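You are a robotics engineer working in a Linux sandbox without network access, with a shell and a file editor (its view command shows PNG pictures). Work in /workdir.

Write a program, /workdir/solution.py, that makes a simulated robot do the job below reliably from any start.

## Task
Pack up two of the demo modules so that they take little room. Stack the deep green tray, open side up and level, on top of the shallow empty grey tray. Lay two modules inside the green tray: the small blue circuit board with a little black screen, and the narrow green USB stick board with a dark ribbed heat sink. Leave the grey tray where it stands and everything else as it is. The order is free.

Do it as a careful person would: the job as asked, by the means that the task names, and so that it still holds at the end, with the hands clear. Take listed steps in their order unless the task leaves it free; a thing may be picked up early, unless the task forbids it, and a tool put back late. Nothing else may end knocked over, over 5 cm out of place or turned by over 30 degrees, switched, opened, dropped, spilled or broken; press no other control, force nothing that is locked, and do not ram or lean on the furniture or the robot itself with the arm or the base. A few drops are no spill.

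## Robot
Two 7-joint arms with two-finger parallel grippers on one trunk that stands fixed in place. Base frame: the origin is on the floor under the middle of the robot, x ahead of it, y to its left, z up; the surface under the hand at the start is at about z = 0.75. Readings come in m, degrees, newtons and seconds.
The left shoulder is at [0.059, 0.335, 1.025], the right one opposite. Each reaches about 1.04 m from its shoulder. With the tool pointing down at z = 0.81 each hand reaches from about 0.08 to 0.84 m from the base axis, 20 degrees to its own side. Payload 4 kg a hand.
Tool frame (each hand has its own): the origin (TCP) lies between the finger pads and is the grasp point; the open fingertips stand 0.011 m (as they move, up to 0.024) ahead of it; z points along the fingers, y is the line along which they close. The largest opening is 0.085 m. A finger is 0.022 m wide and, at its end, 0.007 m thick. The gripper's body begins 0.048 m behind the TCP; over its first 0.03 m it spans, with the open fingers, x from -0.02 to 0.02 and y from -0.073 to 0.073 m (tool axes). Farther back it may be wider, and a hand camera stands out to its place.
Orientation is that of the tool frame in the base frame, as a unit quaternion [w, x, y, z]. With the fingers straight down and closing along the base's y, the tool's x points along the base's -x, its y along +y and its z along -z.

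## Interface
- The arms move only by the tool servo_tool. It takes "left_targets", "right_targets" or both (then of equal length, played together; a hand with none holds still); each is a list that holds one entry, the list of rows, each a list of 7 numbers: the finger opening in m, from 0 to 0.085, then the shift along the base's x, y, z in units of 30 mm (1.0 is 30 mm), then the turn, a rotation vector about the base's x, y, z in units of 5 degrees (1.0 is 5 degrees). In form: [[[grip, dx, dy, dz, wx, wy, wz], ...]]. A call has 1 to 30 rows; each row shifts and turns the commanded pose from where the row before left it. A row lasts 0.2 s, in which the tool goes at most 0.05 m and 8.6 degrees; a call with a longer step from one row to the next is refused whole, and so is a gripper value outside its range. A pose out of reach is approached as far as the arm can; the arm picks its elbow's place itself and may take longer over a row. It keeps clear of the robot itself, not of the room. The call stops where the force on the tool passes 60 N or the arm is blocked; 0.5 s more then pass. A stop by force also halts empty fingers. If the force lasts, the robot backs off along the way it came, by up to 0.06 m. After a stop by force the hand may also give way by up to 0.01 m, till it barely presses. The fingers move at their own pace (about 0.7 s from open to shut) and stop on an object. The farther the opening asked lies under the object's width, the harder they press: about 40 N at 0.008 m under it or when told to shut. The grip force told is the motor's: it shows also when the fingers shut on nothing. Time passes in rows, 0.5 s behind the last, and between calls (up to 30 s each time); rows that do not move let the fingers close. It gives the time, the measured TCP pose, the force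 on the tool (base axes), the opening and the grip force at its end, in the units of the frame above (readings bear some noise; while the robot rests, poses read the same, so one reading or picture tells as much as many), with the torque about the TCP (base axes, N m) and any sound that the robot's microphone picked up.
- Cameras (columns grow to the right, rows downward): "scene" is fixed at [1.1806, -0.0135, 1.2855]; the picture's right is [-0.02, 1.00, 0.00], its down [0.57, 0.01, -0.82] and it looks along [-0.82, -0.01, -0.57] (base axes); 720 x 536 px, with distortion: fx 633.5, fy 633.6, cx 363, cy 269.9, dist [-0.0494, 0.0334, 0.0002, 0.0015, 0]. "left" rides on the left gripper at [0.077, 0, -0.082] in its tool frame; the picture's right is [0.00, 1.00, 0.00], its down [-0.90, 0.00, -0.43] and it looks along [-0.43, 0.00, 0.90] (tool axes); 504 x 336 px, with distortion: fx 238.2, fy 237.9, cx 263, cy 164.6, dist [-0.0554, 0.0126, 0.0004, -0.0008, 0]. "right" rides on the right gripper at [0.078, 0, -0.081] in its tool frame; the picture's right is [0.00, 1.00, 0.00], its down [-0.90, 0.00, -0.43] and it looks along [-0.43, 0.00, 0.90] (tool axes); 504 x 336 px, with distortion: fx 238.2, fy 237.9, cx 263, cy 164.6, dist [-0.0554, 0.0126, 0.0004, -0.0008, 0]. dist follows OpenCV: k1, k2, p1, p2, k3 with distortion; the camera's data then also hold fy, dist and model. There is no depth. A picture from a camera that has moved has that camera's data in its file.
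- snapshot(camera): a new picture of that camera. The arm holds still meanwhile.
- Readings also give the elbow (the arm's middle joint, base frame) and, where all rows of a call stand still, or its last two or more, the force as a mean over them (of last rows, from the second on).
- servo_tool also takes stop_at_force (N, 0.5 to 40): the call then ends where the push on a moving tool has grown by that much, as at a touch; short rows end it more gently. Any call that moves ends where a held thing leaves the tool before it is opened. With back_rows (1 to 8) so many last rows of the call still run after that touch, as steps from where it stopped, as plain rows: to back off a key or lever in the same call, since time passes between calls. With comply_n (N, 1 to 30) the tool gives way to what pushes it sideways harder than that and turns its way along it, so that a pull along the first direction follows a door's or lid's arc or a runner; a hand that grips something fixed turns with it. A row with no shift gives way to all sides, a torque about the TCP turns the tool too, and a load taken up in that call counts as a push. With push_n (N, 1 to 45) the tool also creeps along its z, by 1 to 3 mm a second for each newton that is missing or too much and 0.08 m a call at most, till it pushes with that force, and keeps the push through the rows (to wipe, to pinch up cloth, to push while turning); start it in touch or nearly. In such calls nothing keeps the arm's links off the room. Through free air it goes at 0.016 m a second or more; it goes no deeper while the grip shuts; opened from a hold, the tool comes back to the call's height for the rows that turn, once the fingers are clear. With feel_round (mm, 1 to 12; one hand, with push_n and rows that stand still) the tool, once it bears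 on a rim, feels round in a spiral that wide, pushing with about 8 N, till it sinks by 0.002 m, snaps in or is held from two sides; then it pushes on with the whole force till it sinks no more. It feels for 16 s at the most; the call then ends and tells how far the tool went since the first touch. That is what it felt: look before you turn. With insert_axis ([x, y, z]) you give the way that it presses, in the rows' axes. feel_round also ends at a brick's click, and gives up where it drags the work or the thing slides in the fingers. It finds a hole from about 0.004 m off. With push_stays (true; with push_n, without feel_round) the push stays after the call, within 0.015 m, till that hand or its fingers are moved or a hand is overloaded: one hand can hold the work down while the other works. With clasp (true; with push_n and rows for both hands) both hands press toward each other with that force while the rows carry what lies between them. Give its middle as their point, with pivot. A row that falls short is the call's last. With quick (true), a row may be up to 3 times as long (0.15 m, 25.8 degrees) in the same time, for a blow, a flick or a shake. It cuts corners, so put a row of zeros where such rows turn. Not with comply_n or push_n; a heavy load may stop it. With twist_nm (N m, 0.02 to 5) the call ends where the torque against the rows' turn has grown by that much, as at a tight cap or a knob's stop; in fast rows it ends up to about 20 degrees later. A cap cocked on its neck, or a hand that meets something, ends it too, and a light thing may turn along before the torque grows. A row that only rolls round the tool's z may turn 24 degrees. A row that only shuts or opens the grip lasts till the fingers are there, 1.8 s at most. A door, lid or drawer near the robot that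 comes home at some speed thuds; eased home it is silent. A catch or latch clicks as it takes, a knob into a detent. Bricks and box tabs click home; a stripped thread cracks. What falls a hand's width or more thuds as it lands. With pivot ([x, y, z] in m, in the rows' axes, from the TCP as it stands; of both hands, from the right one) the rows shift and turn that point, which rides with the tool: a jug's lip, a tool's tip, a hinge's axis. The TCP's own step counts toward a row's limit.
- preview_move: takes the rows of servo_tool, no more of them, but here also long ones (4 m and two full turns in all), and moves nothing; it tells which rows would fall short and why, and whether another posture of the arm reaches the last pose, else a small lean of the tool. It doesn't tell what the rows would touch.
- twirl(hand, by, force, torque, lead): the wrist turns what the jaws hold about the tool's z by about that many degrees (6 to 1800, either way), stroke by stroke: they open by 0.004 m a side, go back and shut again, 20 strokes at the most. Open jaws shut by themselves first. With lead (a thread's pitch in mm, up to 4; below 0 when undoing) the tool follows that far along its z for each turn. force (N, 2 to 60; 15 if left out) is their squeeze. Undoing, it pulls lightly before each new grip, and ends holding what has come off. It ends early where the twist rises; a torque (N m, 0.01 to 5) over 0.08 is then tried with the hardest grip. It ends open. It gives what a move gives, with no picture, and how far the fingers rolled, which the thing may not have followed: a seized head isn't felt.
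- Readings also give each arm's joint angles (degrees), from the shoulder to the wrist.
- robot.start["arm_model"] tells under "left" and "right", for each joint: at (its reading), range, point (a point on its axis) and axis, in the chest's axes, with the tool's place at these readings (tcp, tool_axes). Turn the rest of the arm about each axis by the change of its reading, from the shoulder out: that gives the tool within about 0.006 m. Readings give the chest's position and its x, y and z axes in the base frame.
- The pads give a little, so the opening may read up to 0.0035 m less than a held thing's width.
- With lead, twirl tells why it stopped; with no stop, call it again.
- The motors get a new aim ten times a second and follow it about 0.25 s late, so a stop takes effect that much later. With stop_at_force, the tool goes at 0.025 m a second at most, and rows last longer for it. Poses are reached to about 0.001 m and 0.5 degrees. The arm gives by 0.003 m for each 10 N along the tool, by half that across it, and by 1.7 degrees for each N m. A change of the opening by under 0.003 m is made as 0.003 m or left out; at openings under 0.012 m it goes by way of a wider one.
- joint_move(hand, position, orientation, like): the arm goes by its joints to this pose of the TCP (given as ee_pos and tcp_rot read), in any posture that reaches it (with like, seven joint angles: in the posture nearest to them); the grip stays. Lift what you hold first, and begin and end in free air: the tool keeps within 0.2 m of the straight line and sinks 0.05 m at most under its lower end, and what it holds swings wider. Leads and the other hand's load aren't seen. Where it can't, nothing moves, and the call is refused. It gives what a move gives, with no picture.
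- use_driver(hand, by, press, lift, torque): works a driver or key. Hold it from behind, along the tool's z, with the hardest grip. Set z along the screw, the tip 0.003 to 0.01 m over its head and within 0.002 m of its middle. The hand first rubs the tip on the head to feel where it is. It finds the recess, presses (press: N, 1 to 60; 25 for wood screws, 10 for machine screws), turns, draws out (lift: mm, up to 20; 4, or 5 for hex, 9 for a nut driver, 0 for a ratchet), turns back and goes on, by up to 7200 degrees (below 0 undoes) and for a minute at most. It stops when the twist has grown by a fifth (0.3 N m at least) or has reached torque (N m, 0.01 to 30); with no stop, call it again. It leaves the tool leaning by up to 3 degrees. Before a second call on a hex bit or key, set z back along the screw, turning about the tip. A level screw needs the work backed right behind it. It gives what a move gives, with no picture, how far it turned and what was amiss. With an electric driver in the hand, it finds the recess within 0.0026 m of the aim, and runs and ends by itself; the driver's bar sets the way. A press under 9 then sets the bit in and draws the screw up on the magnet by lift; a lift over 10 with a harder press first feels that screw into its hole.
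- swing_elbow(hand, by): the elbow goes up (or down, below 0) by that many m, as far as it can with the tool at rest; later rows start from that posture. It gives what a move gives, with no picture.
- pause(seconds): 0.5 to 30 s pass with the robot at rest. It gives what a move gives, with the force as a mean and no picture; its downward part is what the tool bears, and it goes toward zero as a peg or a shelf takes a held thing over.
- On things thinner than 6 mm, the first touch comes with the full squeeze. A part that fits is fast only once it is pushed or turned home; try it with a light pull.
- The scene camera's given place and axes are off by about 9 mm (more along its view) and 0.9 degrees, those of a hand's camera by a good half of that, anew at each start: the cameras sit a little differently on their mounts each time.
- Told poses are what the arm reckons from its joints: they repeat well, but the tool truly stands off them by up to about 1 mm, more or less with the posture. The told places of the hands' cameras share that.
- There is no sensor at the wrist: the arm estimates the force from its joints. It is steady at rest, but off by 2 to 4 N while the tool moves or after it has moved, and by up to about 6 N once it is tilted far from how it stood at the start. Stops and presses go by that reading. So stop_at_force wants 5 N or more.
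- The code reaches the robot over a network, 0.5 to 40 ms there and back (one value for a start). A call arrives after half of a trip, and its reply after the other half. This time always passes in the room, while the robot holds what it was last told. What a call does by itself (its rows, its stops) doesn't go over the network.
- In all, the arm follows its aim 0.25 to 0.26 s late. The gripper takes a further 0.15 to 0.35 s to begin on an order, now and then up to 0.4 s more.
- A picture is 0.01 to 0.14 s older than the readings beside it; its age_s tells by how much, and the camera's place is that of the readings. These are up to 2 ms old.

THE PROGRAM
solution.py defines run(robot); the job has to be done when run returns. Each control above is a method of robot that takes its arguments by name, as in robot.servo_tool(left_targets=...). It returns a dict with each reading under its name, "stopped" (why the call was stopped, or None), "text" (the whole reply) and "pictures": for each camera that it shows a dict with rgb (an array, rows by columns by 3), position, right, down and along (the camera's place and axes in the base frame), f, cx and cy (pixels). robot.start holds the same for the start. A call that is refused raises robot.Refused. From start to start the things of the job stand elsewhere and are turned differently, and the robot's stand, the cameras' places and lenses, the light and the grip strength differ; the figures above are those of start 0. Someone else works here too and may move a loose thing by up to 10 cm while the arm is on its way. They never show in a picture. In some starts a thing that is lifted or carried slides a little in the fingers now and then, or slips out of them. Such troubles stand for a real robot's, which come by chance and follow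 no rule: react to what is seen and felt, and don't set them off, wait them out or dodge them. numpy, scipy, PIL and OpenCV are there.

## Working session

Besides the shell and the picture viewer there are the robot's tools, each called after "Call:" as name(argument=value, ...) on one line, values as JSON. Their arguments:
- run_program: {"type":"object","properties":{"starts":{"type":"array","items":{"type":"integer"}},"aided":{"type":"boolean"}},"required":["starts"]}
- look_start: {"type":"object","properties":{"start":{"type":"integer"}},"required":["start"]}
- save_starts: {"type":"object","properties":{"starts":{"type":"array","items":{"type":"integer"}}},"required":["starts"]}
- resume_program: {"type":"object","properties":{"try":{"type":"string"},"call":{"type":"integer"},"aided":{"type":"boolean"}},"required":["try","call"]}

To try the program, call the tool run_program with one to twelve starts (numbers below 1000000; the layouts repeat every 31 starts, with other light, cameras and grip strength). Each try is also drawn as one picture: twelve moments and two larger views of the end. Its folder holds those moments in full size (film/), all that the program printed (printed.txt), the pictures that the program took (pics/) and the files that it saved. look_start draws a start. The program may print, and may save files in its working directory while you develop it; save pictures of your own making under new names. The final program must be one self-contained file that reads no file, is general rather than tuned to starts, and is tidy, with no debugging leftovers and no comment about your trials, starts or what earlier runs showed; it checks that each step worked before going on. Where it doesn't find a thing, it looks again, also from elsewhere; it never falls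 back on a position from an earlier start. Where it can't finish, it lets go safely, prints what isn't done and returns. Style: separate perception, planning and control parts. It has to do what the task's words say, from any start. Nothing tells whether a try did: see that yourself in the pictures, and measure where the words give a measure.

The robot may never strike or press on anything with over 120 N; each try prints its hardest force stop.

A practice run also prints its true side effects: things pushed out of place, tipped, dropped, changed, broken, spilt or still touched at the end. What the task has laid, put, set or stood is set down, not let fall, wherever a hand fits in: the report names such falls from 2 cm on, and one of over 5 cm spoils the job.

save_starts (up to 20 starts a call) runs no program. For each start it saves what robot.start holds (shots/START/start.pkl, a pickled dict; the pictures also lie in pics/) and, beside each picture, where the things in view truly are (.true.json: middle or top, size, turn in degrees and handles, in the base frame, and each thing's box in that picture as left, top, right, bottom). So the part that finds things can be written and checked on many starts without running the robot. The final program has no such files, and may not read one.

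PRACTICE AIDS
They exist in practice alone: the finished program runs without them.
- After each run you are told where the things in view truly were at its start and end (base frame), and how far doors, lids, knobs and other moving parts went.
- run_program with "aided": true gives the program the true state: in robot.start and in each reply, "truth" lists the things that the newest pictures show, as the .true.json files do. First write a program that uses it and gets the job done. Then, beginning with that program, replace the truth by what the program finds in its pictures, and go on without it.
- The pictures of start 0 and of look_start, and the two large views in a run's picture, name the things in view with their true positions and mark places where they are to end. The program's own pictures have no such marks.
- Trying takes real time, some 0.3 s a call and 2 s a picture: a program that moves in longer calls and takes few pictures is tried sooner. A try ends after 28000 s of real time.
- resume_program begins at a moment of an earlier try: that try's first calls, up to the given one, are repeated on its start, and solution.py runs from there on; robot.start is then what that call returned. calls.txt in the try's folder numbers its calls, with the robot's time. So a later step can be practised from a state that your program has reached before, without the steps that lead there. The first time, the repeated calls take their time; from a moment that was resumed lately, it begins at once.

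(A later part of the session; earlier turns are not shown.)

```bash
cd /workdir && sed -n 1150,1733p solution.py
```

```text
        reason = self.play([stance.pose for stance in path])
        if reason:
            raise FellShort(reason) if reason == FELL_SHORT else Setback(reason)

    def lower(self, stance):
        """Go down to a stance, stopping at a touch. Gives how far above the stance the hand was stopped."""
        path = self.reach.between(self.stance, stance, GENTLE)
        stopped = self.play([one.pose for one in path], stop_at_force=TOUCH)
        return self.measured()[2, 3] - stance.position[2] if stopped else 0.0

    def set_fingers(self, opening):
        self.opening_asked = float(opening)
        self.play([self.aim])
        self.play([self.aim])

    def rise(self):
        """Lift the hand straight up until it is clear of all that lies on the table."""
        if self.aim[2, 3] < TABLE + 0.11:
            self.move(self.stance.at_height(TABLE + 0.11), step=CAREFUL)

    def travel(self, stance):
        """Go somewhere with an empty, wide open hand, crossing the table at the greater of the two heights."""
        self.rise()
        self.opening_asked = WIDEST
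        if np.abs(self.joints[[0, 2, 4]]).max() > 120:
            self.unwind()
        low, high = sorted((self.stance, stance), key=lambda one: one.position[2])
        corner = [low.at_height(high.position[2])] if high.position[2] > low.position[2] + 0.06 else []
        try:
            self.move(*corner, stance)
        except FellShort:
            self.unwind()
            self.move(stance)
        if self.opening < WIDEST - 0.001:
            self.set_fingers(WIDEST)

    def drag(self, start, goal):
        """Bear lightly on a thing with the shut fingertips and draw it along."""
        self.travel(start.at_height(max(TABLE + 0.11, start.position[2] + 0.02)))
        self.set_fingers(0.0)
        self.move(start.moved(UP * 0.01), step=CAREFUL)
        if self.lower(start.moved(-UP * 0.012)) > 0.002:
            path = self.reach.between(self.stance, goal.at_height(self.aim[2, 3]), GENTLE)
            self.play([stance.pose for stance in path], push_n=TOUCH)
            self.aim = self.measured()
        self.rise()
        self.aim = self.measured()

    def unwind(self):
        """Get out of a posture that has a joint near its end, by way of the resting place."""
        self.play([self.stance.moved(UP * 0.02 * count).pose for count in range(1, 5)])
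        rest = self.reach.rest()
        x, y, z, w = Rotation.from_matrix(rest.axes).as_quat().tolist()
        try:
            self.reading = self.robot.joint_move(hand=self.side, position=rest.position.tolist(),
                                                 orientation=[w, x, y, z], like=EASY_POSTURE)
        except self.robot.Refused as refusal:
            print(f"The {self.side} arm keeps its posture: {refusal}")
        self.aim = self.measured()

    def rest(self):
        if not self.resting:
            self.travel(self.reach.rest())
            self.resting = True

    def look(self):
        return self.camera.view(self.robot.snapshot(camera=self.side)["pictures"][self.side], self.opening)


# ======================================================================================
# The job: what is known of the table, and the steps with their checks
# ======================================================================================

TRIES = 15
IN_FRONT = np.array([0.6, 0.0, TABLE])
FINGER_SIGHT = np.array([0.0, 0.0, fingertip(WIDEST)]) - CAMERA_AT


class Stuck(Setback):
    """A step can't be done as things stand; the other steps come first."""


TROUBLES = (Setback, ValueError, cv2.error)  # the last two come from pictures that can't be evaluated


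class Table:
    """Where the things of the job were last seen, and the tops of whatever else stands about.

    A module that has been in a hand may lie any way up. Till it is seen again it has only a pose in let_go.
    """

    def __init__(self):
        self.poses = {}
        self.let_go = {}
        self.first_places = {}
        self.clutter = np.zeros((0, 3))

    def load(self, thing):
        """A thing and what goes along with it."""
        return [thing] + [module for module in MODULES if thing is GREEN and self.is_aboard(module)]

    def note(self, thing, pose):
        self.first_places.setdefault(thing, thing.middle(pose))
        change = pose @ inverse(self.poses.get(thing, pose))
        self.poses.update({one: change @ self.poses.get(one, pose) for one in self.load(thing)})

    def lose(self, module):
        self.let_go[module] = self.poses.pop(module)

    def lies(self, thing):
        """The ways up that are worth looking for from afar."""
        return LIES[:2] if thing in self.let_go else LIES[:1]

    def floors_at(self, thing, place):
        """The heights that a thing may rest on at a place."""
        if thing is GREEN:
            return [TABLE, TABLE + GREY.size[2]]
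        if thing in MODULES and self.is_over_tray(place):
            return [carry(self.poses[GREEN], UP * GREEN_FLOOR)[2]]
        return [TABLE]

    def is_over_tray(self, place):
        return GREEN in self.poses and np.abs(carry(inverse(self.poses[GREEN]), place)[:2]).max() < GREEN.size[0] / 2

    def is_aboard(self, module):
        return module in self.poses and self.is_over_tray(module.middle(self.poses[module]))

    def prepared(self, view, thing):
        """A view for finding a tray, without what may lie on it, or a module, with the green tray as a backdrop."""
        if not thing.is_tray:
            return view.against(GREEN.outline(self.poses[GREEN]))
        above = THINGS[THINGS.index(thing) + 1:]
        return view.without([other.outline(self.poses[other]) for other in above if other in self.poses])

    def apart(self, points, thing):
        """The raised points that don't belong to another thing of the job."""
        scale = np.array([1, 1, 0.6])
        return points[spatial.KDTree(self.bodies(thing) * scale).query(points * scale)[0] > 0.006]

    def bodies(self, *left_out):
        return np.concatenate([np.zeros((0, 3))] + [body_points(thing, pose) for thing, pose in self.poses.items()
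                                                    if thing not in left_out])

    def obstacles(self, *left_out):
        return np.concatenate([pillars(self.unexplained(self.clutter)), self.bodies(*left_out)])

    def unexplained(self, points):
        """The points that are neither in nor over a thing of the job."""
        for thing, pose in self.poses.items():
            column = np.add(thing.hull, [0, 0, 0, 0, -0.01, 0.07 if thing is GREEN else 0.01])
            points = points[depth_outside(points, pose, [column]) > 0.008]
        return solid(points)

    def add_survey(self, points, middle):
        kept = np.linalg.norm(self.clutter[:, :2] - middle[:2], axis=1) > 0.08
        self.clutter = self.unexplained(np.concatenate([self.clutter[kept], points]))

    def has_room(self, thing, pose):
        return np.sum(depth_outside(self.bodies(thing), pose, [thing.hull]) < -0.004) < 30

    def is_credible(self, thing, sighting, points, expected):
        """Whether to believe a sighting: it must match well, be in free room, and lie as usual or show a relief.

        A poorer match will do where the thing was expected, and for a relief in the green tray.
        """
        pose, middle = sighting.pose, thing.middle(sighting.pose)
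        if sighting.quality < 0.6 or sighting.share < 0.35 or not TABLE - 0.012 < thing.bottom(pose) < TABLE + 0.06:
            return False
        matches = sighting.sure or expected is not None and thing.shift(pose, expected) < 0.012
        if thing.is_tray:
            return matches and pose[2, 2] > 0.8
        if not self.has_room(thing, pose):
            return False
        if np.sum(depth_outside(points, pose, [thing.hull]) < 0.005) >= 20:
            return matches or thing in self.let_go and self.is_over_tray(middle)
        return matches and pose[2, 2] > 0.999 and thing.bottom(pose) < self.floors_at(thing, middle)[0] + 0.002

    def is_inside(self, module):
        if not self.is_aboard(module):
            return False
        outline = module.outline(inverse(self.poses[GREEN]) @ self.poses[module])
        return np.abs(outline[:, :2]).max() < GREEN.size[0] / 2 + 0.003 and outline[:, 2].max() < GREEN.size[2] + 0.005

    def is_laid(self, module):
        """Whether a module lies down in the green tray; the board has to have its screen up."""
        return self.is_inside(module) and (module is not BOARD or self.poses[module][2, 2] > 0.94)

    def is_stacked(self):
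        """Whether the green tray stands level and well centred on the grey one."""
        if GREEN not in self.poses or GREY not in self.poses:
            return False
        pose = self.poses[GREEN]
        return (np.linalg.norm((pose - self.poses[GREY])[:2, 3]) < 0.012
                and abs(pose[2, 3] - TABLE - GREY.size[2]) < 0.006 and pose[2, 2] > np.cos(np.radians(3.5)))

    def undone(self):
        return [module for module in MODULES if not self.is_laid(module)] + ([] if self.is_stacked() else [GREEN])

    def destination(self, thing):
        """The spots where a thing may be set down, and the points that it must keep off there."""
        if thing is GREEN:
            return list(spots_on_tray(self.poses[GREY])), self.obstacles(GREY, *self.load(GREEN))
        return list(spots_in_tray(self.poses[GREEN], thing)), self.obstacles(thing)


class Search:
    """Finds the things with the cameras and keeps the table's record up to date."""

    def __init__(self, robot, table):
        self.robot, self.table = robot, table
        self.arms = {side: Arm(robot, side) for side in ("left", "right")}
        self.scene = Camera(robot.start["pictures"]["scene"])
        self.first_views = {side: arm.camera.view(robot.start["pictures"][side], arm.opening)
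                            for side, arm in self.arms.items()}
        self.first_views["scene"] = self.scene.view(robot.start["pictures"]["scene"])
        self.swivel = 0

    def start_afresh(self):
        """Forget what was seen standing about, and look from another side from now on."""
        self.table.clutter = self.table.clutter[:0]
        self.swivel = wrap(self.swivel + 30, 90)

    def rest(self, but=None):
        for arm in self.arms.values():
            if arm.side != but:
                arm.rest()

    def use(self, side):
        """Get one arm ready for work and the other out of its way."""
        self.rest(but=side)
        if not self.arms[side].camera.calibrated:
            self.calibrate(self.arms[side])
        return self.arms[side]

    def calibrate(self, arm):
        """Hold the open fingers against bright table to learn how the camera sits."""
        views = [self.first_views[arm.side]]
        spot = brightest_ground(views[0], arm.reach.shoulder + [0.5, -arm.reach.shoulder[1] / 3, 0])
        for swivel in (0, 35, -35, 70, -70):
            arm.travel(arm.reach.watching(spot, 0.22, FINGER_SIGHT, swivel))
            views.append(arm.look())
            arm.camera.calibrate(views)
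            if arm.camera.calibrated:
                return
        arm.camera.calibrated = True

    def overviews(self):
        """Fresh views of the whole table: from the room's camera, then from both hands held high."""
        self.rest()
        yield self.scene.view(self.robot.snapshot(camera="scene")["pictures"]["scene"])
        for (distance, tilt), side, angle in itertools.product(((0.45, 30), (0.62, 42)), self.arms, (-35, 0, 35)):
            arm = self.use(side)
            heading = angle * np.sign(arm.reach.shoulder[1])
            arm.travel(Stance(arm.reach.shoulder + distance * flat(heading) + UP * 0.05, heading, tilt))
            yield arm.look()

    def leads(self, thing):
        """Places where a thing may be, the likeliest first. What fell out of the fingers hasn't gone far."""
        table = self.table
        if thing in table.poses:
            yield thing.middle(table.poses[thing])
        if thing in table.let_go:
            below = np.array([*thing.middle(table.let_go[thing])[:2], TABLE + 0.01])
            yield below
            yield from (below + 0.11 * flat(angle) for angle in (90, 270, 180, 0))
        elif thing not in table.poses:
            sightings = [one for view in self.first_views.values() for one in detect(view, thing)]
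            yield from (thing.middle(one.pose) for one in sorted(sightings, key=lambda one: -one.quality)[:3])
        for view in self.overviews():
            poses = [one.pose for one in detect(view, thing, TABLE, table.lies(thing))]
            yield from [thing.middle(pose) for pose in poses if table.has_room(thing, pose)
                        and thing.shift(pose, table.let_go.get(thing, pose)) < 0.55][:2]

    def recognise(self, views, thing, points, around):
        """The pose of a thing in some close views, or None if it isn't clearly there."""
        table = self.table
        views = [table.prepared(view, thing) for view in views]
        expected, own = table.poses.get(thing, table.let_go.get(thing)), table.apart(points, thing)

        def guesses():
            yield [] if expected is None else [expected]
            yield [one.pose for one in detect(views[0], thing, table.floors_at(thing, around)[0])]
            if thing in table.let_go:
                yield [one.pose for one in detect_tumbled(views[0], thing, own, around, table.floors_at)]

        best = Sighting(None)
        for poses in guesses():
            for sighting in (measure(views, thing, pose, points, table.floors_at) for pose in poses[:5]):
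                if sighting.quality > best.quality and table.is_credible(thing, sighting, own, expected):
                    best = sighting
            if best.quality > 0.88:
                break
        return best.pose

    def nearest_arm(self, point):
        return self.use(min(self.arms.values(),
                            key=lambda one: np.linalg.norm(one.reach.shoulder - point) + 0.08 * one.resting).side)

    def is_worth_a_visit(self, thing, point):
        """Away from the work tall things may stand, so a lead there is first checked from high above."""
        if np.linalg.norm(point - self.table.first_places.get(GREEN, IN_FRONT)) < 0.45:
            return True
        arm = self.nearest_arm(point)
        arm.travel(arm.reach.watching(point, 0.42))
        return any(one.quality > 0.85 and np.linalg.norm(thing.middle(one.pose) - point) < 0.1
                   for one in detect(arm.look(), thing, TABLE, self.table.lies(thing)))

    def inspect(self, thing, point):
        """Look closely at a place and note what stands there. Gives views and raised points if the thing does."""
        arm = self.nearest_arm(point)
        arm.travel(arm.reach.watching(point, swivel=self.swivel))
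        views = [arm.look()]
        pose = self.recognise(views, thing, np.zeros((0, 3)), point)
        if pose is None and thing not in self.table.let_go:
            return None
        if pose is not None:
            self.table.note(thing, pose)
            if np.linalg.norm((thing.middle(pose) - point)[:2]) > 0.03:
                point = thing.middle(pose)
                arm.travel(arm.reach.watching(point, swivel=self.swivel))
                views = [arm.look()]
        for stance in survey_ring(arm.stance):
            arm.move(stance)
            views.append(arm.look())
        points = raised_points(views, point)
        self.table.add_survey(points, point)
        measured = self.recognise(views, thing, points, point)
        if measured is None and pose is not None:
            raise Setback(f"the {thing.name} changed while it was being looked at")
        if measured is not None:
            self.table.note(thing, measured)
            return views, points
        return None

    def locate(self, thing):
        """Find a thing, looking wherever it may be. Gives the close views of it and the raised points."""
        tried = []
        for point in self.leads(thing):
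            within_reach = min(np.linalg.norm(arm.reach.shoulder - point) for arm in self.arms.values()) < 1.1
            if within_reach and all(np.linalg.norm((point - other)[:2]) > 0.05 for other in tried):
                tried.append(point)
                with contextlib.suppress(FellShort):
                    seen = self.is_worth_a_visit(thing, point) and self.inspect(thing, point)
                    if seen:
                        return seen
        raise Stuck(f"the {thing.name} is nowhere to be seen")

    def take_stock(self):
        """Look at the green tray: where it stands and which modules are in it."""
        views, points = self.locate(GREEN)
        for module in MODULES:
            pose = self.recognise(views, module, points, GREEN.middle(self.table.poses[GREEN]))
            if pose is not None:
                self.table.note(module, pose)
            elif self.table.is_aboard(module):
                self.table.lose(module)


class Handling:
    """One try at putting a module in the green tray, or the green tray on the grey one."""

    def __init__(self, arm, table, thing, grip, failed_grips):
        self.arm, self.table, self.thing, self.grip, self.failed_grips = arm, table, thing, grip, failed_grips
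        self.support = GREY if thing is GREEN else GREEN
        self.held, self.held_view, self.held_opening, self.trail = None, None, None, []

    @property
    def pose(self):
        return self.table.poses[self.thing]

    def fit(self, view, thing, sigmas=COARSE):
        return fit([self.table.prepared(view, thing)], thing, self.table.poses[thing], sigmas)

    def bad_grip(self, why):
        self.failed_grips.append(self.grip)
        return Setback(why)

    def move_in(self, *stops, step):
        try:
            self.arm.move(*stops, step=step)
        except Setback as setback:
            raise self.bad_grip(str(setback)) from setback

    def confirm(self, view, tolerance):
        """Check that the thing is still where it was, and keep the grip aimed at it."""
        seen = self.fit(view, self.thing)
        if seen.alike < 0.33 or self.thing.shift(self.pose, seen.pose) > tolerance:
            raise self.bad_grip(f"the {self.thing.name} is not where it was")
        self.grip = replace(self.grip, stance=self.grip.stance.following(self.pose, seen.pose))
        self.table.note(self.thing, seen.pose)

    def confirm_load(self, view):
        """Check that what lies in the tray hasn't moved, maybe into the way of a finger."""
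        for module in self.table.load(self.thing)[1:]:
            seen = self.fit(view, module)
            if seen.share > 0.5 and (seen.explained < 0 or module.shift(self.table.poses[module], seen.pose) > 0.02):
                raise self.bad_grip(f"the {module.name} has moved in the tray")

    def approach(self):
        """Bring the open fingers down round the thing, looking on the way."""
        arm = self.arm
        arm.rise()
        arm.opening_asked = self.grip.opening
        self.move_in(self.grip.stance.at_height(max(TABLE + 0.11, self.grip.stance.position[2] + HOVER)), step=FAST)
        for height in (HOVER, self.thing.size[2] + 0.01):
            self.move_in(self.grip.stance.moved(UP * height), step=CAREFUL)
            view = arm.look()
            self.confirm(view, 0.012)
            self.confirm_load(view)
        self.move_in(self.grip.stance.at_height(arm.stance.position[2]), step=CAREFUL)
        if arm.lower(self.grip.stance) > 0.003:
            raise self.bad_grip(f"the hand touched something on its way to the {self.thing.name}")
        self.confirm(arm.look(), 0.008)

    def close(self):
        """Shut the fingers and check that they hold the thing."""
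        arm, grip = self.arm, self.grip
        arm.set_fingers(max(0.0, grip.width - 0.010))
        if not max(0.001, grip.width - 0.006) < arm.opening < grip.width + 0.008:
            raise self.bad_grip(f"the fingers didn't close well on the {self.thing.name}")
        self.table.note(self.thing, grip.squared(self.pose))
        view = arm.look()
        seen = self.fit(view, self.thing)
        if seen.quality > 0.8:
            self.table.note(self.thing, seen.pose)
        self.held, self.held_view, self.held_opening = inverse(view.tool) @ self.pose, view, arm.opening
        self.trail = [(arm.stance, self.thing.bottom(self.pose))]

    def is_holding(self):
        return self.held is not None and self.arm.opening > max(0.0008, self.held_opening - 0.0065)

    def has_slid(self, view):
        slide = find_slide(self.thing, self.held, self.held_view, view)
        if slide is not None:
            self.held, self.held_view = slide @ self.held, view
            self.table.note(self.thing, self.arm.aim @ self.held)
        return slide is not None

    def has_support_moved(self, view):
        unmoved = self.fit(view, self.support, sigmas=())
        if unmoved.share < 0.5:
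            return False
        seen = self.fit(view, self.support)
        if seen.sure and seen.quality > unmoved.quality + 0.08:
            self.table.note(self.support, seen.pose)
            return True
        if unmoved.quality < 0.55:
            raise Setback(f"the {self.support.name} is not where it was")
        return False

    def bring(self, stop):
        """Carry the thing to a stop and look. Tells whether all is still as planned."""
        arm, arrived = self.arm, True
        try:
            arm.move(stop, step=CAREFUL)
        except Setback as setback:
            arrived = False
            arm.set_fingers(arm.opening_asked)
            if self.is_holding() and "left the tool" not in str(setback):
                raise self.bad_grip(str(setback)) from setback
        finally:
            self.table.note(self.thing, arm.aim @ self.held)
        if not self.is_holding():
            raise Setback(f"the {self.thing.name} slipped out of the fingers")
        self.trail.append((arm.stance, self.thing.bottom(self.pose)))
        view = arm.look()
        return not any([self.has_slid(view), self.has_support_moved(view)]) and arrived

    def deliver(self):
        """Lift the thing, carry it over its spot and set it down there; plan anew whenever something changes."""
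        arm, table, thing = self.arm, self.table, self.thing
        for _ in range(TRIES):
            hold = thing, self.held, self.grip.width
            landing = plan_landing(arm.reach, arm.stance, *hold, *table.destination(thing))[1]
            route = landing and plan_route(arm.reach, arm.stance, landing, *hold, table.obstacles(*table.load(thing)))
            if not route:
                break
            if all(self.bring(stop) for stop in route):
                return self.set_down(landing)
        raise self.bad_grip(f"there is no clear way for the {thing.name}")

    def set_down(self, stance):
        """Lower the thing until it bears on what is under it, and ease off. An early touch is felt twice."""
        arm = self.arm
        past = stance.moved(-UP * (0.002 if self.thing.is_tray else 0.004))
        if arm.lower(past) > 0.012:
            arm.lower(past)
        self.table.note(self.thing, arm.measured() @ self.held)
        arm.play([arm.stance.moved(UP * 0.002).pose] * 2)
        if not self.is_holding():
            raise Setback(f"the {self.thing.name} slipped out of the fingers")

    def put_back(self):
        """Return what is still held to where it came from; failing that, lower it where it is."""
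        home, *way = (lifted(stance, self.thing, self.held, level) for stance, level in self.trail)
        try:
            self.arm.move(self.arm.stance, *reversed(way), step=CAREFUL)
            self.set_down(home)
        except Setback:
            if self.is_holding():
                self.arm.lower(self.arm.stance.at_height(home.position[2]))

    def run(self):
        self.approach()
        try:
            self.close()
            self.deliver()
        except TROUBLES:
            if self.is_holding():
                self.put_back()
            raise
        finally:
            if self.thing in MODULES:
                self.table.lose(self.thing)
            self.arm.set_fingers(release_opening(self.grip.width) if self.held is not None else self.grip.opening)
            self.arm.rise()


class Job:
    def __init__(self, robot):
        self.table = Table()
        self.search = Search(robot, self.table)
        self.failed_grips = []

    def transfer(self, thing):
        """Put a module in the green tray, or the green tray on the grey one."""
        table, search = self.table, self.search
        if thing is not GREEN:
            search.locate(thing)
            if table.is_laid(thing):
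                return
        elif GREY not in table.poses or np.linalg.norm((table.poses[GREY] - table.poses[GREEN])[:2, 3]) > 0.11:
            search.locate(GREY)
        scene = [arm.reach for arm in search.arms.values()], thing, table.poses[thing], table.obstacles(thing)
        grip = plan_grip(*scene, *table.destination(thing), self.failed_grips)
        if grip is not None:
            return Handling(search.use(grip.reach.side), table, thing, grip, self.failed_grips).run()
        drag = thing in MODULES and table.is_aboard(thing) and plan_drag(*scene, GREEN.middle(table.poses[GREEN]))
        if not drag:
            raise Stuck(f"no hand can get at the {thing.name}")
        table.lose(thing)
        search.use(drag[0].side).drag(*drag[1:])

    def work(self):
        """Take stock and do the next step, until nothing is left or nothing more can be tried."""
        tries, times_stuck = dict.fromkeys(THINGS, 0), dict.fromkeys(THINGS, 0)
        for count in range(4 * TRIES):
            thing = GREEN
            try:
                if count == 0:
                    self.search.rest()
                self.search.take_stock()
                hopeful = [one for one in self.table.undone() if tries[one] < TRIES and times_stuck[one] < 3]
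                if not hopeful:
                    return
                thing = min(hopeful, key=times_stuck.get)
                tries[thing] += 1
                self.transfer(thing)
            except TROUBLES as setback:
                print(f"Setback: {setback}.")
                if isinstance(setback, Stuck):
                    times_stuck[thing] += 1
                    self.search.start_afresh()
                if times_stuck[GREEN] > 3:
                    return

    def finish(self):
        """Take both hands out of the way and tell how the job stands."""
        for arm in self.search.arms.values():
            try:
                arm.rest()
            except Setback as setback:
                print(f"The {arm.side} hand didn't get back to rest: {setback}.")
        undone = self.table.undone()
        for thing in undone:
            print(f"Not done: the {thing.name} is not {'on the grey' if thing is GREEN else 'in the green'} tray.")
        if not undone:
            print("Done: both modules lie in the green tray, which stands on the grey tray.")


def run(robot):
    job = Job(robot)
    job.work()
    job.finish()
```

Call:
run_program(starts=[412,413,414,415,416,417,418,419,420,421,422,423], aided=false)

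```text
start 412: the program ran to its end; ended at 285 s after 217 calls; force stops 0; side effects: none; picture: runs/039_start412/film.png
truly, at the start (base frame, m): green dice tray middle [0.689, -0.037, 0.764], turned -30.0 degrees; grey plate tray middle [0.687, -0.46, 0.756], turned 9.0 degrees; blue signer board middle [0.895, 0.012, 0.759], turned -151.0 degrees; green dice tray top [0.689, -0.037, 0.752], turned 60.0 degrees; green stick miner middle [0.719, 0.158, 0.758], turned 0.0 degrees
truly, at the end (base frame, m): green dice tray middle [0.689, -0.459, 0.776], turned -83.0 degrees; blue signer board middle [0.706, -0.441, 0.772], turned -174.0 degrees; green dice tray top [0.689, -0.459, 0.764], turned 7.0 degrees; green stick miner middle [0.674, -0.489, 0.772], turned -88.0 degrees; grey signer memory card middle [0.735, -0.438, 0.768], turned 96.0 degrees; spray bottle trigger middle [0.61, -0.788, 0.975], turned to -0.0 degrees (shut 0.0, open 20.0)
truly, parts that move: spray bottle trigger turns from 0 (shut) to 20 (open) degrees: -0 at the start, -0 to -0 on the way, -0 at the end; wallet down key slides from 0 (shut) to 1 (open) mm: -0 at the start, -0 to -0 on the way, -0 at the end; wallet ok key slides from 0 (shut) to 1 (open) mm: -0 at the start, -0 to -0 on the way, -0 at the end; touchscreen wallet side button slides from 0 (shut) to 0 (open) mm: -0 at the start, -0 to -0 on the way, -0 at the end; cased miner fan turns from 0 (shut) to 360 (open) degrees: 0 at the start, 0 to 0 on the way, 0 at the end; wallet on key slides from 0 (shut) to 1 (open) mm: -0 at the start, -0 to -0 on the way, -0 at the end; wallet f key slides from 0 (shut) to 1 (open) mm: -0 at the start, -0 to -0 on the way, -0 at the end; signer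 select button slides from 0 (shut) to 0 (open) mm: -0 at the start, -0 to -0 on the way, -0 at the end
Setback: the USB stick board is not where it was.
Done: both modules lie in the green tray, which stands on the grey tray.

start 413: the program ran to its end; ended at 281 s after 223 calls; force stops 0; side effects: none; picture: runs/039_start413/film.png
truly, at the start (base frame, m): green dice tray middle [0.587, -0.093, 0.764], turned 3.0 degrees; grey plate tray middle [0.498, -0.352, 0.756], turned 163.0 degrees; blue signer board middle [0.815, 0.172, 0.759], turned -155.0 degrees; green dice tray top [0.587, -0.093, 0.752], turned 93.0 degrees; green stick miner middle [0.619, 0.208, 0.758], turned 0.0 degrees; round power plug middle [0.809, -0.235, 0.755], turned 90.0 degrees; black touchscreen wallet middle [0.816, -0.137, 0.756], turned -169.0 degrees; orange opening pick middle [0.827, -0.104, 0.751], turned 176.0 degrees; laminated guide board middle [0.807, 0.33, 0.752], turned 180.0 degrees
truly, at the end (base frame, m): green dice tray middle [0.499, -0.351, 0.776], turned -17.0 degrees; grey plate tray middle [0.498, -0.352, 0.756], turned 163.0 degrees; blue signer board middle [0.525, -0.332, 0.772], turned 163.0 degrees; green dice tray top [0.499, -0.351, 0.764], turned 73.0 degrees; green stick miner middle [0.481, -0.374, 0.772], turned 73.0 degrees; signer select button middle [0.503, -0.325, 0.782], slid to -0.0 (shut 0.0, open 0.0); signer a key middle [0.545, -0.345, 0.78], slid to -0.0 (shut 0.0, open 0.0); signer b key middle [0.547, -0.339, 0.78], slid to -0.0 (shut 0.0, open 0.0); signer c key middle [0.549, -0.333, 0.78], slid to -0.0 (shut 0.0, open 0.0); grey signer memory card middle [0.552, -0.341, 0.768], turned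 73.0 degrees; spray bottle middle [0.51, -0.775, 0.885], turned -90.0 degrees
truly, parts that move: wallet on key slides from 0 (shut) to 1 (open) mm: -0 at the start, -0 to -0 on the way, -0 at the end; wallet ok key slides from 0 (shut) to 1 (open) mm: -0 at the start, -0 to -0 on the way, -0 at the end; wallet down key slides from 0 (shut) to 1 (open) mm: -0 at the start, -0 to -0 on the way, -0 at the end; touchscreen wallet side button slides from 0 (shut) to 0 (open) mm: -0 at the start, -0 to -0 on the way, -0 at the end; centre punch tip slides from 0 (shut) to 12 (open) mm: -0 at the start, -0 to -0 on the way, -0 at the end; cased miner fan turns from 0 (shut) to 360 (open) degrees: 0 at the start, 0 to 0 on the way, 0 at the end; bare miner board fan turns from 0 (shut) to 360 (open) degrees: 0 at the start, 0 to 0 on the way, 0 at the end; cased miner reset button slides from 0 (shut) to 1 (open) mm: -0 at the start, -0 to -0 on the way, -0 at the end
Setback: the USB stick board is not where it was.
Done: both modules lie in the green tray, which stands on the grey tray.

start 414: the program ran to its end; ended at 202 s after 180 calls; force stops 0; side effects: none; picture: runs/039_start414/film.png
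truly, at the start (base frame, m): green dice tray middle [0.643, 0.049, 0.764], turned -110.0 degrees; grey plate tray middle [0.581, -0.248, 0.756], turned 150.0 degrees; blue signer board middle [0.824, 0.22, 0.759], turned -105.0 degrees; green dice tray top [0.643, 0.049, 0.752], turned -20.0 degrees; green stick miner middle [0.669, 0.258, 0.758], turned 0.0 degrees; round power plug middle [0.859, -0.185, 0.755], turned 90.0 degrees; laminated guide board middle [0.857, 0.38, 0.752], turned 180.0 degrees; black touchscreen wallet middle [0.866, -0.087, 0.756], turned -169.0 degrees
truly, at the end (base frame, m): green dice tray middle [0.582, -0.247, 0.776], turned -120.0 degrees; grey plate tray middle [0.581, -0.248, 0.756], turned 150.0 degrees; blue signer board middle [0.604, -0.258, 0.772], turned -121.0 degrees; green dice tray top [0.582, -0.247, 0.764], turned -30.0 degrees; green stick miner middle [0.565, -0.221, 0.772], turned -30.0 degrees; spray bottle middle [0.56, -0.725, 0.885], turned -90.0 degrees
truly, parts that move: centre punch tip slides from 0 (shut) to 12 (open) mm: -0 at the start, -0 to -0 on the way, -0 at the end; cased miner fan turns from 0 (shut) to 360 (open) degrees: 0 at the start, 0 to 0 on the way, 0 at the end; signer select button slides from 0 (shut) to 0 (open) mm: -0 at the start, -0 to -0 on the way, -0 at the end; wallet on key slides from 0 (shut) to 1 (open) mm: -0 at the start, -0 to -0 on the way, -0 at the end; wallet ok key slides from 0 (shut) to 1 (open) mm: -0 at the start, -0 to -0 on the way, -0 at the end; wallet down key slides from 0 (shut) to 1 (open) mm: -0 at the start, -0 to -0 on the way, -0 at the end; bare miner board fan turns from 0 (shut) to 360 (open) degrees: 0 at the start, 0 to 0 on the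 way, 0 at the end; cased miner reset button slides from 0 (shut) to 1 (open) mm: -0 at the start, -0 to -0 on the way, -0 at the end
Done: both modules lie in the green tray, which stands on the grey tray.

start 415: the program ran to its end; ended at 242 s after 210 calls; force stops 0; side effects: none; picture: runs/039_start415/film.png
truly, at the start (base frame, m): green dice tray middle [0.655, 0.082, 0.764], turned -11.0 degrees; grey plate tray middle [0.552, -0.087, 0.756], turned 10.0 degrees; blue signer board middle [0.805, 0.232, 0.759], turned 159.0 degrees; green dice tray top [0.655, 0.082, 0.752], turned 79.0 degrees; green stick miner middle [0.619, 0.258, 0.758], turned 0.0 degrees; laminated guide board middle [0.807, 0.38, 0.752], turned 180.0 degrees; grey signer memory card middle [0.832, 0.222, 0.755], turned 69.0 degrees; round power plug middle [0.809, -0.185, 0.755], turned 90.0 degrees; black touchscreen wallet middle [0.816, -0.087, 0.756], turned -169.0 degrees; orange opening pick middle [0.827, -0.054, 0.751], turned 176.0 degrees; steel punching block middle [0.83, 0.57, 0.761], turned 180.0 degrees; clear usb dongle middle [0.858, -0.027, 0.755], turned 68.0 degrees
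truly, at the end (base frame, m): green dice tray middle [0.552, -0.086, 0.776], turned -79.0 degrees; blue signer board middle [0.583, -0.1, 0.772], turned 100.0 degrees; green dice tray top [0.552, -0.086, 0.764], turned 11.0 degrees; green stick miner middle [0.528, -0.082, 0.772], turned 11.0 degrees; spray bottle trigger middle [0.51, -0.688, 0.975], turned to -0.0 degrees (shut 0.0, open 20.0); spray bottle middle [0.51, -0.725, 0.885], turned -90.0 degrees; signer a key middle [0.58, -0.125, 0.78], slid to -0.0 (shut 0.0, open 0.0); signer b key middle [0.587, -0.123, 0.78], slid to -0.0 (shut 0.0, open 0.0); signer c key middle [0.593, -0.122, 0.78], slid to -0.0 (shut 0.0, open 0.0); grey signer memory card middle [0.587, -0.129, 0.768], turned 10.0 degrees
truly, parts that move: spray bottle trigger turns from 0 (shut) to 20 (open) degrees: -0 at the start, -0 to -0 on the way, -0 at the end; centre punch tip slides from 0 (shut) to 12 (open) mm: -0 at the start, -0 to -0 on the way, -0 at the end; cased miner fan turns from 0 (shut) to 360 (open) degrees: 0 at the start, 0 to 0 on the way, 0 at the end; touchscreen wallet side button slides from 0 (shut) to 0 (open) mm: -0 at the start, -0 to -0 on the way, -0 at the end; signer select button slides from 0 (shut) to 0 (open) mm: -0 at the start, -0 to -0 on the way, -0 at the end; signer b key slides from 0 (shut) to 0 (open) mm: -0 at the start, -0 to -0 on the way, -0 at the end; signer c key slides from 0 (shut) to 0 (open) mm: -0 at the start, -0 to -0 on the way, -0 at the end; signer a key slides from 0 (shut) to 0 (open) mm: -0 at the start, -0 to -0 on the way, -0 at the end
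Setback: the USB stick board is not where it was.
Done: both modules lie in the green tray, which stands on the grey tray.

start 416: the program ran to its end; ended at 218 s after 175 calls; force stops 0; side effects: none; picture: runs/039_start416/film.png
truly, at the start (base frame, m): green dice tray middle [0.689, -0.015, 0.764], turned 50.0 degrees; grey plate tray middle [0.726, -0.267, 0.756], turned -87.0 degrees; blue signer board middle [0.866, 0.129, 0.759], turned 74.0 degrees; green dice tray top [0.689, -0.015, 0.752], turned 140.0 degrees; green stick miner middle [0.669, 0.158, 0.758], turned 0.0 degrees; black touchscreen wallet middle [0.866, -0.187, 0.756], turned -169.0 degrees; orange opening pick middle [0.877, -0.154, 0.751], turned 176.0 degrees; round power plug middle [0.859, -0.285, 0.755], turned 90.0 degrees
truly, at the end (base frame, m): green dice tray middle [0.726, -0.268, 0.776], turned 3.0 degrees; blue signer board middle [0.721, -0.243, 0.772], turned 3.0 degrees; green dice tray top [0.726, -0.268, 0.764], turned 93.0 degrees; green stick miner middle [0.716, -0.297, 0.772], turned -87.0 degrees
truly, parts that move: wallet down key slides from 0 (shut) to 1 (open) mm: -0 at the start, -0 to -0 on the way, -0 at the end; wallet ok key slides from 0 (shut) to 1 (open) mm: -0 at the start, -0 to -0 on the way, -0 at the end; wallet on key slides from 0 (shut) to 1 (open) mm: -0 at the start, -0 to -0 on the way, -0 at the end; cased miner fan turns from 0 (shut) to 360 (open) degrees: 0 at the start, 0 to 0 on the way, 0 at the end; touchscreen wallet side button slides from 0 (shut) to 0 (open) mm: -0 at the start, -0 to -0 on the way, -0 at the end; signer select button slides from 0 (shut) to 0 (open) mm: -0 at the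 start, -0 to -0 on the way, -0 at the end; cased miner reset button slides from 0 (shut) to 1 (open) mm: -0 at the start, -0 to -0 on the way, -0 at the end; cased miner page button slides from 0 (shut) to 1 (open) mm: -0 at the start, -0 to -0 on the way, -0 at the end
Done: both modules lie in the green tray, which stands on the grey tray.

start 417: the program ran to its end; ended at 287 s after 248 calls; force stops 0; side effects: none; picture: runs/039_start417/film.png
truly, at the start (base frame, m): green dice tray middle [0.621, -0.078, 0.764], turned -19.0 degrees; grey plate tray middle [0.655, -0.326, 0.756], turned 62.0 degrees; blue signer board middle [0.825, -0.069, 0.759], turned 80.0 degrees; green dice tray top [0.621, -0.078, 0.752], turned 71.0 degrees; green stick miner middle [0.669, 0.158, 0.758], turned 0.0 degrees; round power plug middle [0.859, -0.285, 0.755], turned 90.0 degrees; laminated guide board middle [0.857, 0.28, 0.752], turned 180.0 degrees; white charging plug middle [0.861, -0.485, 0.754], turned 90.0 degrees
truly, at the end (base frame, m): green dice tray middle [0.657, -0.324, 0.776], turned -28.0 degrees; grey plate tray middle [0.655, -0.326, 0.756], turned 62.0 degrees; blue signer board middle [0.685, -0.316, 0.772], turned 61.0 degrees; green dice tray top [0.657, -0.324, 0.764], turned 62.0 degrees; green stick miner middle [0.629, -0.326, 0.772], turned -29.0 degrees; grey signer memory card middle [0.671, -0.34, 0.768], turned -29.0 degrees
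truly, parts that move: cased miner fan turns from 0 (shut) to 360 (open) degrees: 0 at the start, 0 to 0 on the way, 0 at the end; wallet on key slides from 0 (shut) to 1 (open) mm: -0 at the start, -0 to -0 on the way, -0 at the end; touchscreen wallet side button slides from 0 (shut) to 0 (open) mm: -0 at the start, -0 to -0 on the way, -0 at the end; wallet ok key slides from 0 (shut) to 1 (open) mm: -0 at the start, -0 to -0 on the way, -0 at the end; wallet down key slides from 0 (shut) to 1 (open) mm: -0 at the start, -0 to -0 on the way, -0 at the end; wallet f key slides from 0 (shut) to 1 (open) mm: -0 at the start, -0 to -0 on the way, -0 at the end; signer select button slides from 0 (shut) to 0 (open) mm: -0 at the start, -0 to -0 on the way, -0 at the end; signer b key slides from 0 (shut) to 0 (open) mm: -0 at the start, -0 to -0 on the way, -0 at the end
Setback: the USB stick board is not where it was.
Setback: the USB stick board slipped out of the fingers.
Done: both modules lie in the green tray, which stands on the grey tray.

start 418: the program ran to its end; ended at 273 s after 226 calls; force stops 0; side effects: none; picture: runs/039_start418/film.png
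truly, at the start (base frame, m): green dice tray middle [0.506, -0.044, 0.764], turned 6.0 degrees; grey plate tray middle [0.564, -0.336, 0.756], turned 110.0 degrees; blue signer board middle [0.814, 0.018, 0.759], turned -86.0 degrees; green dice tray top [0.506, -0.044, 0.752], turned 96.0 degrees; green stick miner middle [0.619, 0.158, 0.758], turned 0.0 degrees; laminated guide board middle [0.807, 0.28, 0.752], turned 180.0 degrees
truly, at the end (base frame, m): green dice tray middle [0.567, -0.331, 0.776], turned -71.0 degrees; grey plate tray middle [0.564, -0.336, 0.756], turned 110.0 degrees; blue signer board middle [0.589, -0.339, 0.772], turned -162.0 degrees; green dice tray top [0.567, -0.331, 0.764], turned 19.0 degrees; green stick miner middle [0.548, -0.309, 0.777], turned 108.0 degrees
truly, parts that move: touchscreen wallet side button slides from 0 (shut) to 0 (open) mm: -0 at the start, -0 to -0 on the way, -0 at the end; cased miner fan turns from 0 (shut) to 360 (open) degrees: 0 at the start, 0 to 0 on the way, 0 at the end; wallet on key slides from 0 (shut) to 1 (open) mm: -0 at the start, -0 to -0 on the way, -0 at the end; wallet f key slides from 0 (shut) to 1 (open) mm: -0 at the start, -0 to -0 on the way, -0 at the end; wallet ok key slides from 0 (shut) to 1 (open) mm: -0 at the start, -0 to -0 on the way, -0 at the end; wallet e key slides from 0 (shut) to 1 (open) mm: -0 at the start, -0 to -0 on the way, -0 at the end; centre punch tip slides from 0 (shut) to 12 (open) mm: -0 at the start, -0 to -0 on the way, -0 at the end; signer select button slides from 0 (shut) to 0 (open) mm: -0 at the start, -0 to -0 on the way, -0 at the end
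Setback: the USB stick board slipped out of the fingers.
Done: both modules lie in the green tray, which stands on the grey tray.

start 419: the program ran to its end; ended at 223 s after 185 calls; force stops 0; side effects: none; picture: runs/039_start419/film.png
truly, at the start (base frame, m): green dice tray middle [0.588, -0.058, 0.764], turned 120.0 degrees; grey plate tray middle [0.659, -0.309, 0.756], turned -108.0 degrees; blue signer board middle [0.924, 0.179, 0.759], turned -63.0 degrees; green dice tray top [0.588, -0.058, 0.752], turned -150.0 degrees; green stick miner middle [0.619, 0.158, 0.758], turned 0.0 degrees; black touchscreen wallet middle [0.816, -0.187, 0.756], turned -169.0 degrees; round power plug middle [0.81, -0.285, 0.755], turned 90.0 degrees; orange opening pick middle [0.827, -0.154, 0.751], turned 176.0 degrees; clear usb dongle middle [0.858, -0.127, 0.755], turned 69.0 degrees; laminated guide board middle [0.807, 0.28, 0.752], turned 180.0 degrees; oblong blank backup plate middle [0.883, -0.098, 0.753], turned 143.0 degrees; handwritten note card middle [0.895, -0.179, 0.751], turned -176.0 degrees
truly, at the end (base frame, m): green dice tray middle [0.661, -0.307, 0.776], turned 73.0 degrees; grey plate tray middle [0.659, -0.309, 0.756], turned -108.0 degrees; blue signer board middle [0.685, -0.313, 0.772], turned -108.0 degrees; green dice tray top [0.661, -0.307, 0.764], turned 163.0 degrees; green stick miner middle [0.632, -0.287, 0.772], turned -17.0 degrees
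truly, parts that move: wallet down key slides from 0 (shut) to 1 (open) mm: -0 at the start, -0 to -0 on the way, -0 at the end; wallet ok key slides from 0 (shut) to 1 (open) mm: -0 at the start, -0 to -0 on the way, -0 at the end; wallet on key slides from 0 (shut) to 1 (open) mm: -0 at the start, -0 to -0 on the way, -0 at the end; cased miner fan turns from 0 (shut) to 360 (open) degrees: 0 at the start, 0 to 0 on the way, 0 at the end; touchscreen wallet side button slides from 0 (shut) to 0 (open) mm: -0 at the start, -0 to -0 on the way, -0 at the end; centre punch tip slides from 0 (shut) to 12 (open) mm: -0 at the start, -0 to -0 on the way, -0 at the end; bare miner board fan turns from 0 (shut) to 360 (open) degrees: 0 at the start, 0 to 0 on the way, 0 at the end; signer select button slides from 0 (shut) to 0 (open) mm: -0 at the start, -0 to -0 on the way, -0 at the end
Done: both modules lie in the green tray, which stands on the grey tray.

start 420: the program ran to its end; ended at 212 s after 182 calls; force stops 0; side effects: none; picture: runs/039_start420/film.png
truly, at the start (base frame, m): green dice tray middle [0.575, 0.047, 0.764], turned 175.0 degrees; grey plate tray middle [0.566, -0.168, 0.756], turned -45.0 degrees; blue signer board middle [0.933, 0.2, 0.759], turned 169.0 degrees; green dice tray top [0.575, 0.047, 0.752], turned -95.0 degrees; green stick miner middle [0.669, 0.208, 0.758], turned 0.0 degrees
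truly, at the end (base frame, m): green dice tray middle [0.569, -0.167, 0.776], turned -134.0 degrees; grey plate tray middle [0.566, -0.168, 0.756], turned -45.0 degrees; blue signer board middle [0.565, -0.133, 0.772], turned -135.0 degrees; green dice tray top [0.569, -0.167, 0.764], turned -44.0 degrees; green stick miner middle [0.595, -0.177, 0.772], turned 136.0 degrees; spray bottle trigger middle [0.56, -0.738, 0.975], turned to -0.0 degrees (shut 0.0, open 20.0); spray bottle middle [0.56, -0.775, 0.885], turned -90.0 degrees; grey signer memory card middle [0.585, -0.113, 0.768], turned 135.0 degrees
truly, parts that move: spray bottle trigger turns from 0 (shut) to 20 (open) degrees: -0 at the start, -0 to -0 on the way, -0 at the end; cased miner fan turns from 0 (shut) to 360 (open) degrees: 0 at the start, 0 to 0 on the way, 0 at the end; bare miner board fan turns from 0 (shut) to 360 (open) degrees: 0 at the start, 0 to 0 on the way, 0 at the end; signer select button slides from 0 (shut) to 0 (open) mm: -0 at the start, -0 to -0 on the way, -0 at the end; cased miner page button slides from 0 (shut) to 1 (open) mm: -0 at the start, -0 to -0 on the way, -0 at the end; cased miner reset button slides from 0 (shut) to 1 (open) mm: -0 at the start, -0 to -0 on the way, -0 at the end; signer b key slides from 0 (shut) to 0 (open) mm: -0 at the start, -0 to -0 on the way, -0 at the end; signer c key slides from 0 (shut) to 0 (open) mm: -0 at the start, -0 to -0 on the way, -0 at the end
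Done: both modules lie in the green tray, which stands on the grey tray.

start 421: the program ran to its end; ended at 227 s after 204 calls; force stops 0; side effects: none; picture: runs/039_start421/film.png
truly, at the start (base frame, m): green dice tray middle [0.59, 0.017, 0.764], turned -33.0 degrees; grey plate tray middle [0.616, -0.215, 0.756], turned 55.0 degrees; blue signer board middle [0.816, 0.054, 0.759], turned 131.0 degrees; green dice tray top [0.59, 0.017, 0.752], turned 57.0 degrees; green stick miner middle [0.619, 0.258, 0.758], turned 0.0 degrees
truly, at the end (base frame, m): green dice tray middle [0.617, -0.215, 0.776], turned -36.0 degrees; grey plate tray middle [0.616, -0.215, 0.756], turned 55.0 degrees; blue signer board middle [0.619, -0.248, 0.772], turned 144.0 degrees; green dice tray top [0.617, -0.215, 0.764], turned 54.0 degrees; green stick miner middle [0.627, -0.188, 0.772], turned 54.0 degrees; spray bottle trigger middle [0.51, -0.688, 0.975], turned to -0.0 degrees (shut 0.0, open 20.0); spray bottle middle [0.51, -0.725, 0.885], turned -90.0 degrees; grey signer memory card middle [0.642, -0.265, 0.768], turned 54.0 degrees
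truly, parts that move: spray bottle trigger turns from 0 (shut) to 20 (open) degrees: -0 at the start, -0 to -0 on the way, -0 at the end; centre punch tip slides from 0 (shut) to 12 (open) mm: -0 at the start, -0 to -0 on the way, -0 at the end; cased miner fan turns from 0 (shut) to 360 (open) degrees: 0 at the start, 0 to 0 on the way, 0 at the end; wallet on key slides from 0 (shut) to 1 (open) mm: -0 at the start, -0 to -0 on the way, -0 at the end; signer select button slides from 0 (shut) to 0 (open) mm: -0 at the start, -0 to -0 on the way, -0 at the end; touchscreen wallet side button slides from 0 (shut) to 0 (open) mm: -0 at the start, -0 to -0 on the way, -0 at the end; wallet ok key slides from 0 (shut) to 1 (open) mm: -0 at the start, -0 to -0 on the way, -0 at the end; cased miner reset button slides from 0 (shut) to 1 (open) mm: -0 at the start, -0 to -0 on the way, -0 at the end
Setback: the USB stick board is not where it was.
Done: both modules lie in the green tray, which stands on the grey tray.

start 422: the program ran to its end; ended at 275 s after 226 calls; force stops 0; side effects: none; picture: runs/039_start422/film.png
truly, at the start (base frame, m): green dice tray middle [0.604, -0.135, 0.764], turned -54.0 degrees; grey plate tray middle [0.555, -0.332, 0.756], turned -174.0 degrees; blue signer board middle [0.843, -0.076, 0.759], turned 77.0 degrees; green dice tray top [0.604, -0.135, 0.752], turned 36.0 degrees; green stick miner middle [0.669, 0.158, 0.758], turned 0.0 degrees
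truly, at the end (base frame, m): green dice tray middle [0.555, -0.333, 0.776], turned -84.0 degrees; blue signer board middle [0.575, -0.35, 0.772], turned 7.0 degrees; green dice tray top [0.555, -0.333, 0.764], turned 6.0 degrees; green stick miner middle [0.532, -0.309, 0.772], turned -85.0 degrees; signer select button middle [0.597, -0.347, 0.782], slid to -0.0 (shut 0.0, open 0.0)
truly, parts that move: wallet down key slides from 0 (shut) to 1 (open) mm: -0 at the start, -0 to -0 on the way, -0 at the end; cased miner fan turns from 0 (shut) to 360 (open) degrees: 0 at the start, 0 to 0 on the way, 0 at the end; touchscreen wallet side button slides from 0 (shut) to 0 (open) mm: -0 at the start, -0 to -0 on the way, -0 at the end; wallet on key slides from 0 (shut) to 1 (open) mm: -0 at the start, -0 to -0 on the way, -0 at the end; wallet ok key slides from 0 (shut) to 1 (open) mm: -0 at the start, -0 to -0 on the way, -0 at the end; signer select button slides from 0 (shut) to 0 (open) mm: -0 at the start, -0 to -0 on the way, -0 at the end; signer b key slides from 0 (shut) to 0 (open) mm: -0 at the start, -0 to -0 on the way, -0 at the end; signer a key slides from 0 (shut) to 0 (open) mm: -0 at the start, -0 to -0 on the way, -0 at the end
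Setback: the USB stick board slipped out of the fingers.
Done: both modules lie in the green tray, which stands on the grey tray.

start 423: the program ran to its end; ended at 243 s after 227 calls; force stops 0; side effects: none; picture: runs/039_start423/film.png
truly, at the start (base frame, m): green dice tray middle [0.63, 0.028, 0.764], turned -3.0 degrees; grey plate tray middle [0.65, -0.302, 0.756], turned -164.0 degrees; blue signer board middle [0.785, 0.102, 0.759], turned 42.0 degrees; green dice tray top [0.63, 0.028, 0.752], turned 87.0 degrees; green stick miner middle [0.619, 0.208, 0.758], turned 0.0 degrees; round power plug middle [0.809, -0.235, 0.755], turned 90.0 degrees; black touchscreen wallet middle [0.816, -0.137, 0.756], turned -169.0 degrees; laminated guide board middle [0.807, 0.33, 0.752], turned 180.0 degrees
truly, at the end (base frame, m): green dice tray middle [0.656, -0.298, 0.776], turned -75.0 degrees; grey plate tray middle [0.65, -0.302, 0.756], turned -164.0 degrees; blue signer board middle [0.685, -0.31, 0.772], turned -74.0 degrees; green dice tray top [0.656, -0.298, 0.764], turned 15.0 degrees; green stick miner middle [0.627, -0.314, 0.772], turned 14.0 degrees; spray bottle middle [0.51, -0.775, 0.885], turned -90.0 degrees
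truly, parts that move: centre punch tip slides from 0 (shut) to 12 (open) mm: -0 at the start, -0 to -0 on the way, -0 at the end; cased miner fan turns from 0 (shut) to 360 (open) degrees: 0 at the start, 0 to 0 on the way, 0 at the end; wallet on key slides from 0 (shut) to 1 (open) mm: -0 at the start, -0 to -0 on the way, -0 at the end; wallet ok key slides from 0 (shut) to 1 (open) mm: -0 at the start, -0 to -0 on the way, -0 at the end; touchscreen wallet side button slides from 0 (shut) to 0 (open) mm: -0 at the start, -0 to -0 on the way, -0 at the end; signer select button slides from 0 (shut) to 0 (open) mm: -0 at the start, -0 to -0 on the way, -0 at the end; cased miner reset button slides from 0 (shut) to 1 (open) mm: -0 at the start, -0 to -0 on the way, -0 at the end; cased miner page button slides from 0 (shut) to 1 (open) mm: -0 at the start, -0 to -0 on the way, -0 at the end
Setback: the blue board slipped out of the fingers.
Done: both modules lie in the green tray, which stands on the grey tray.
```

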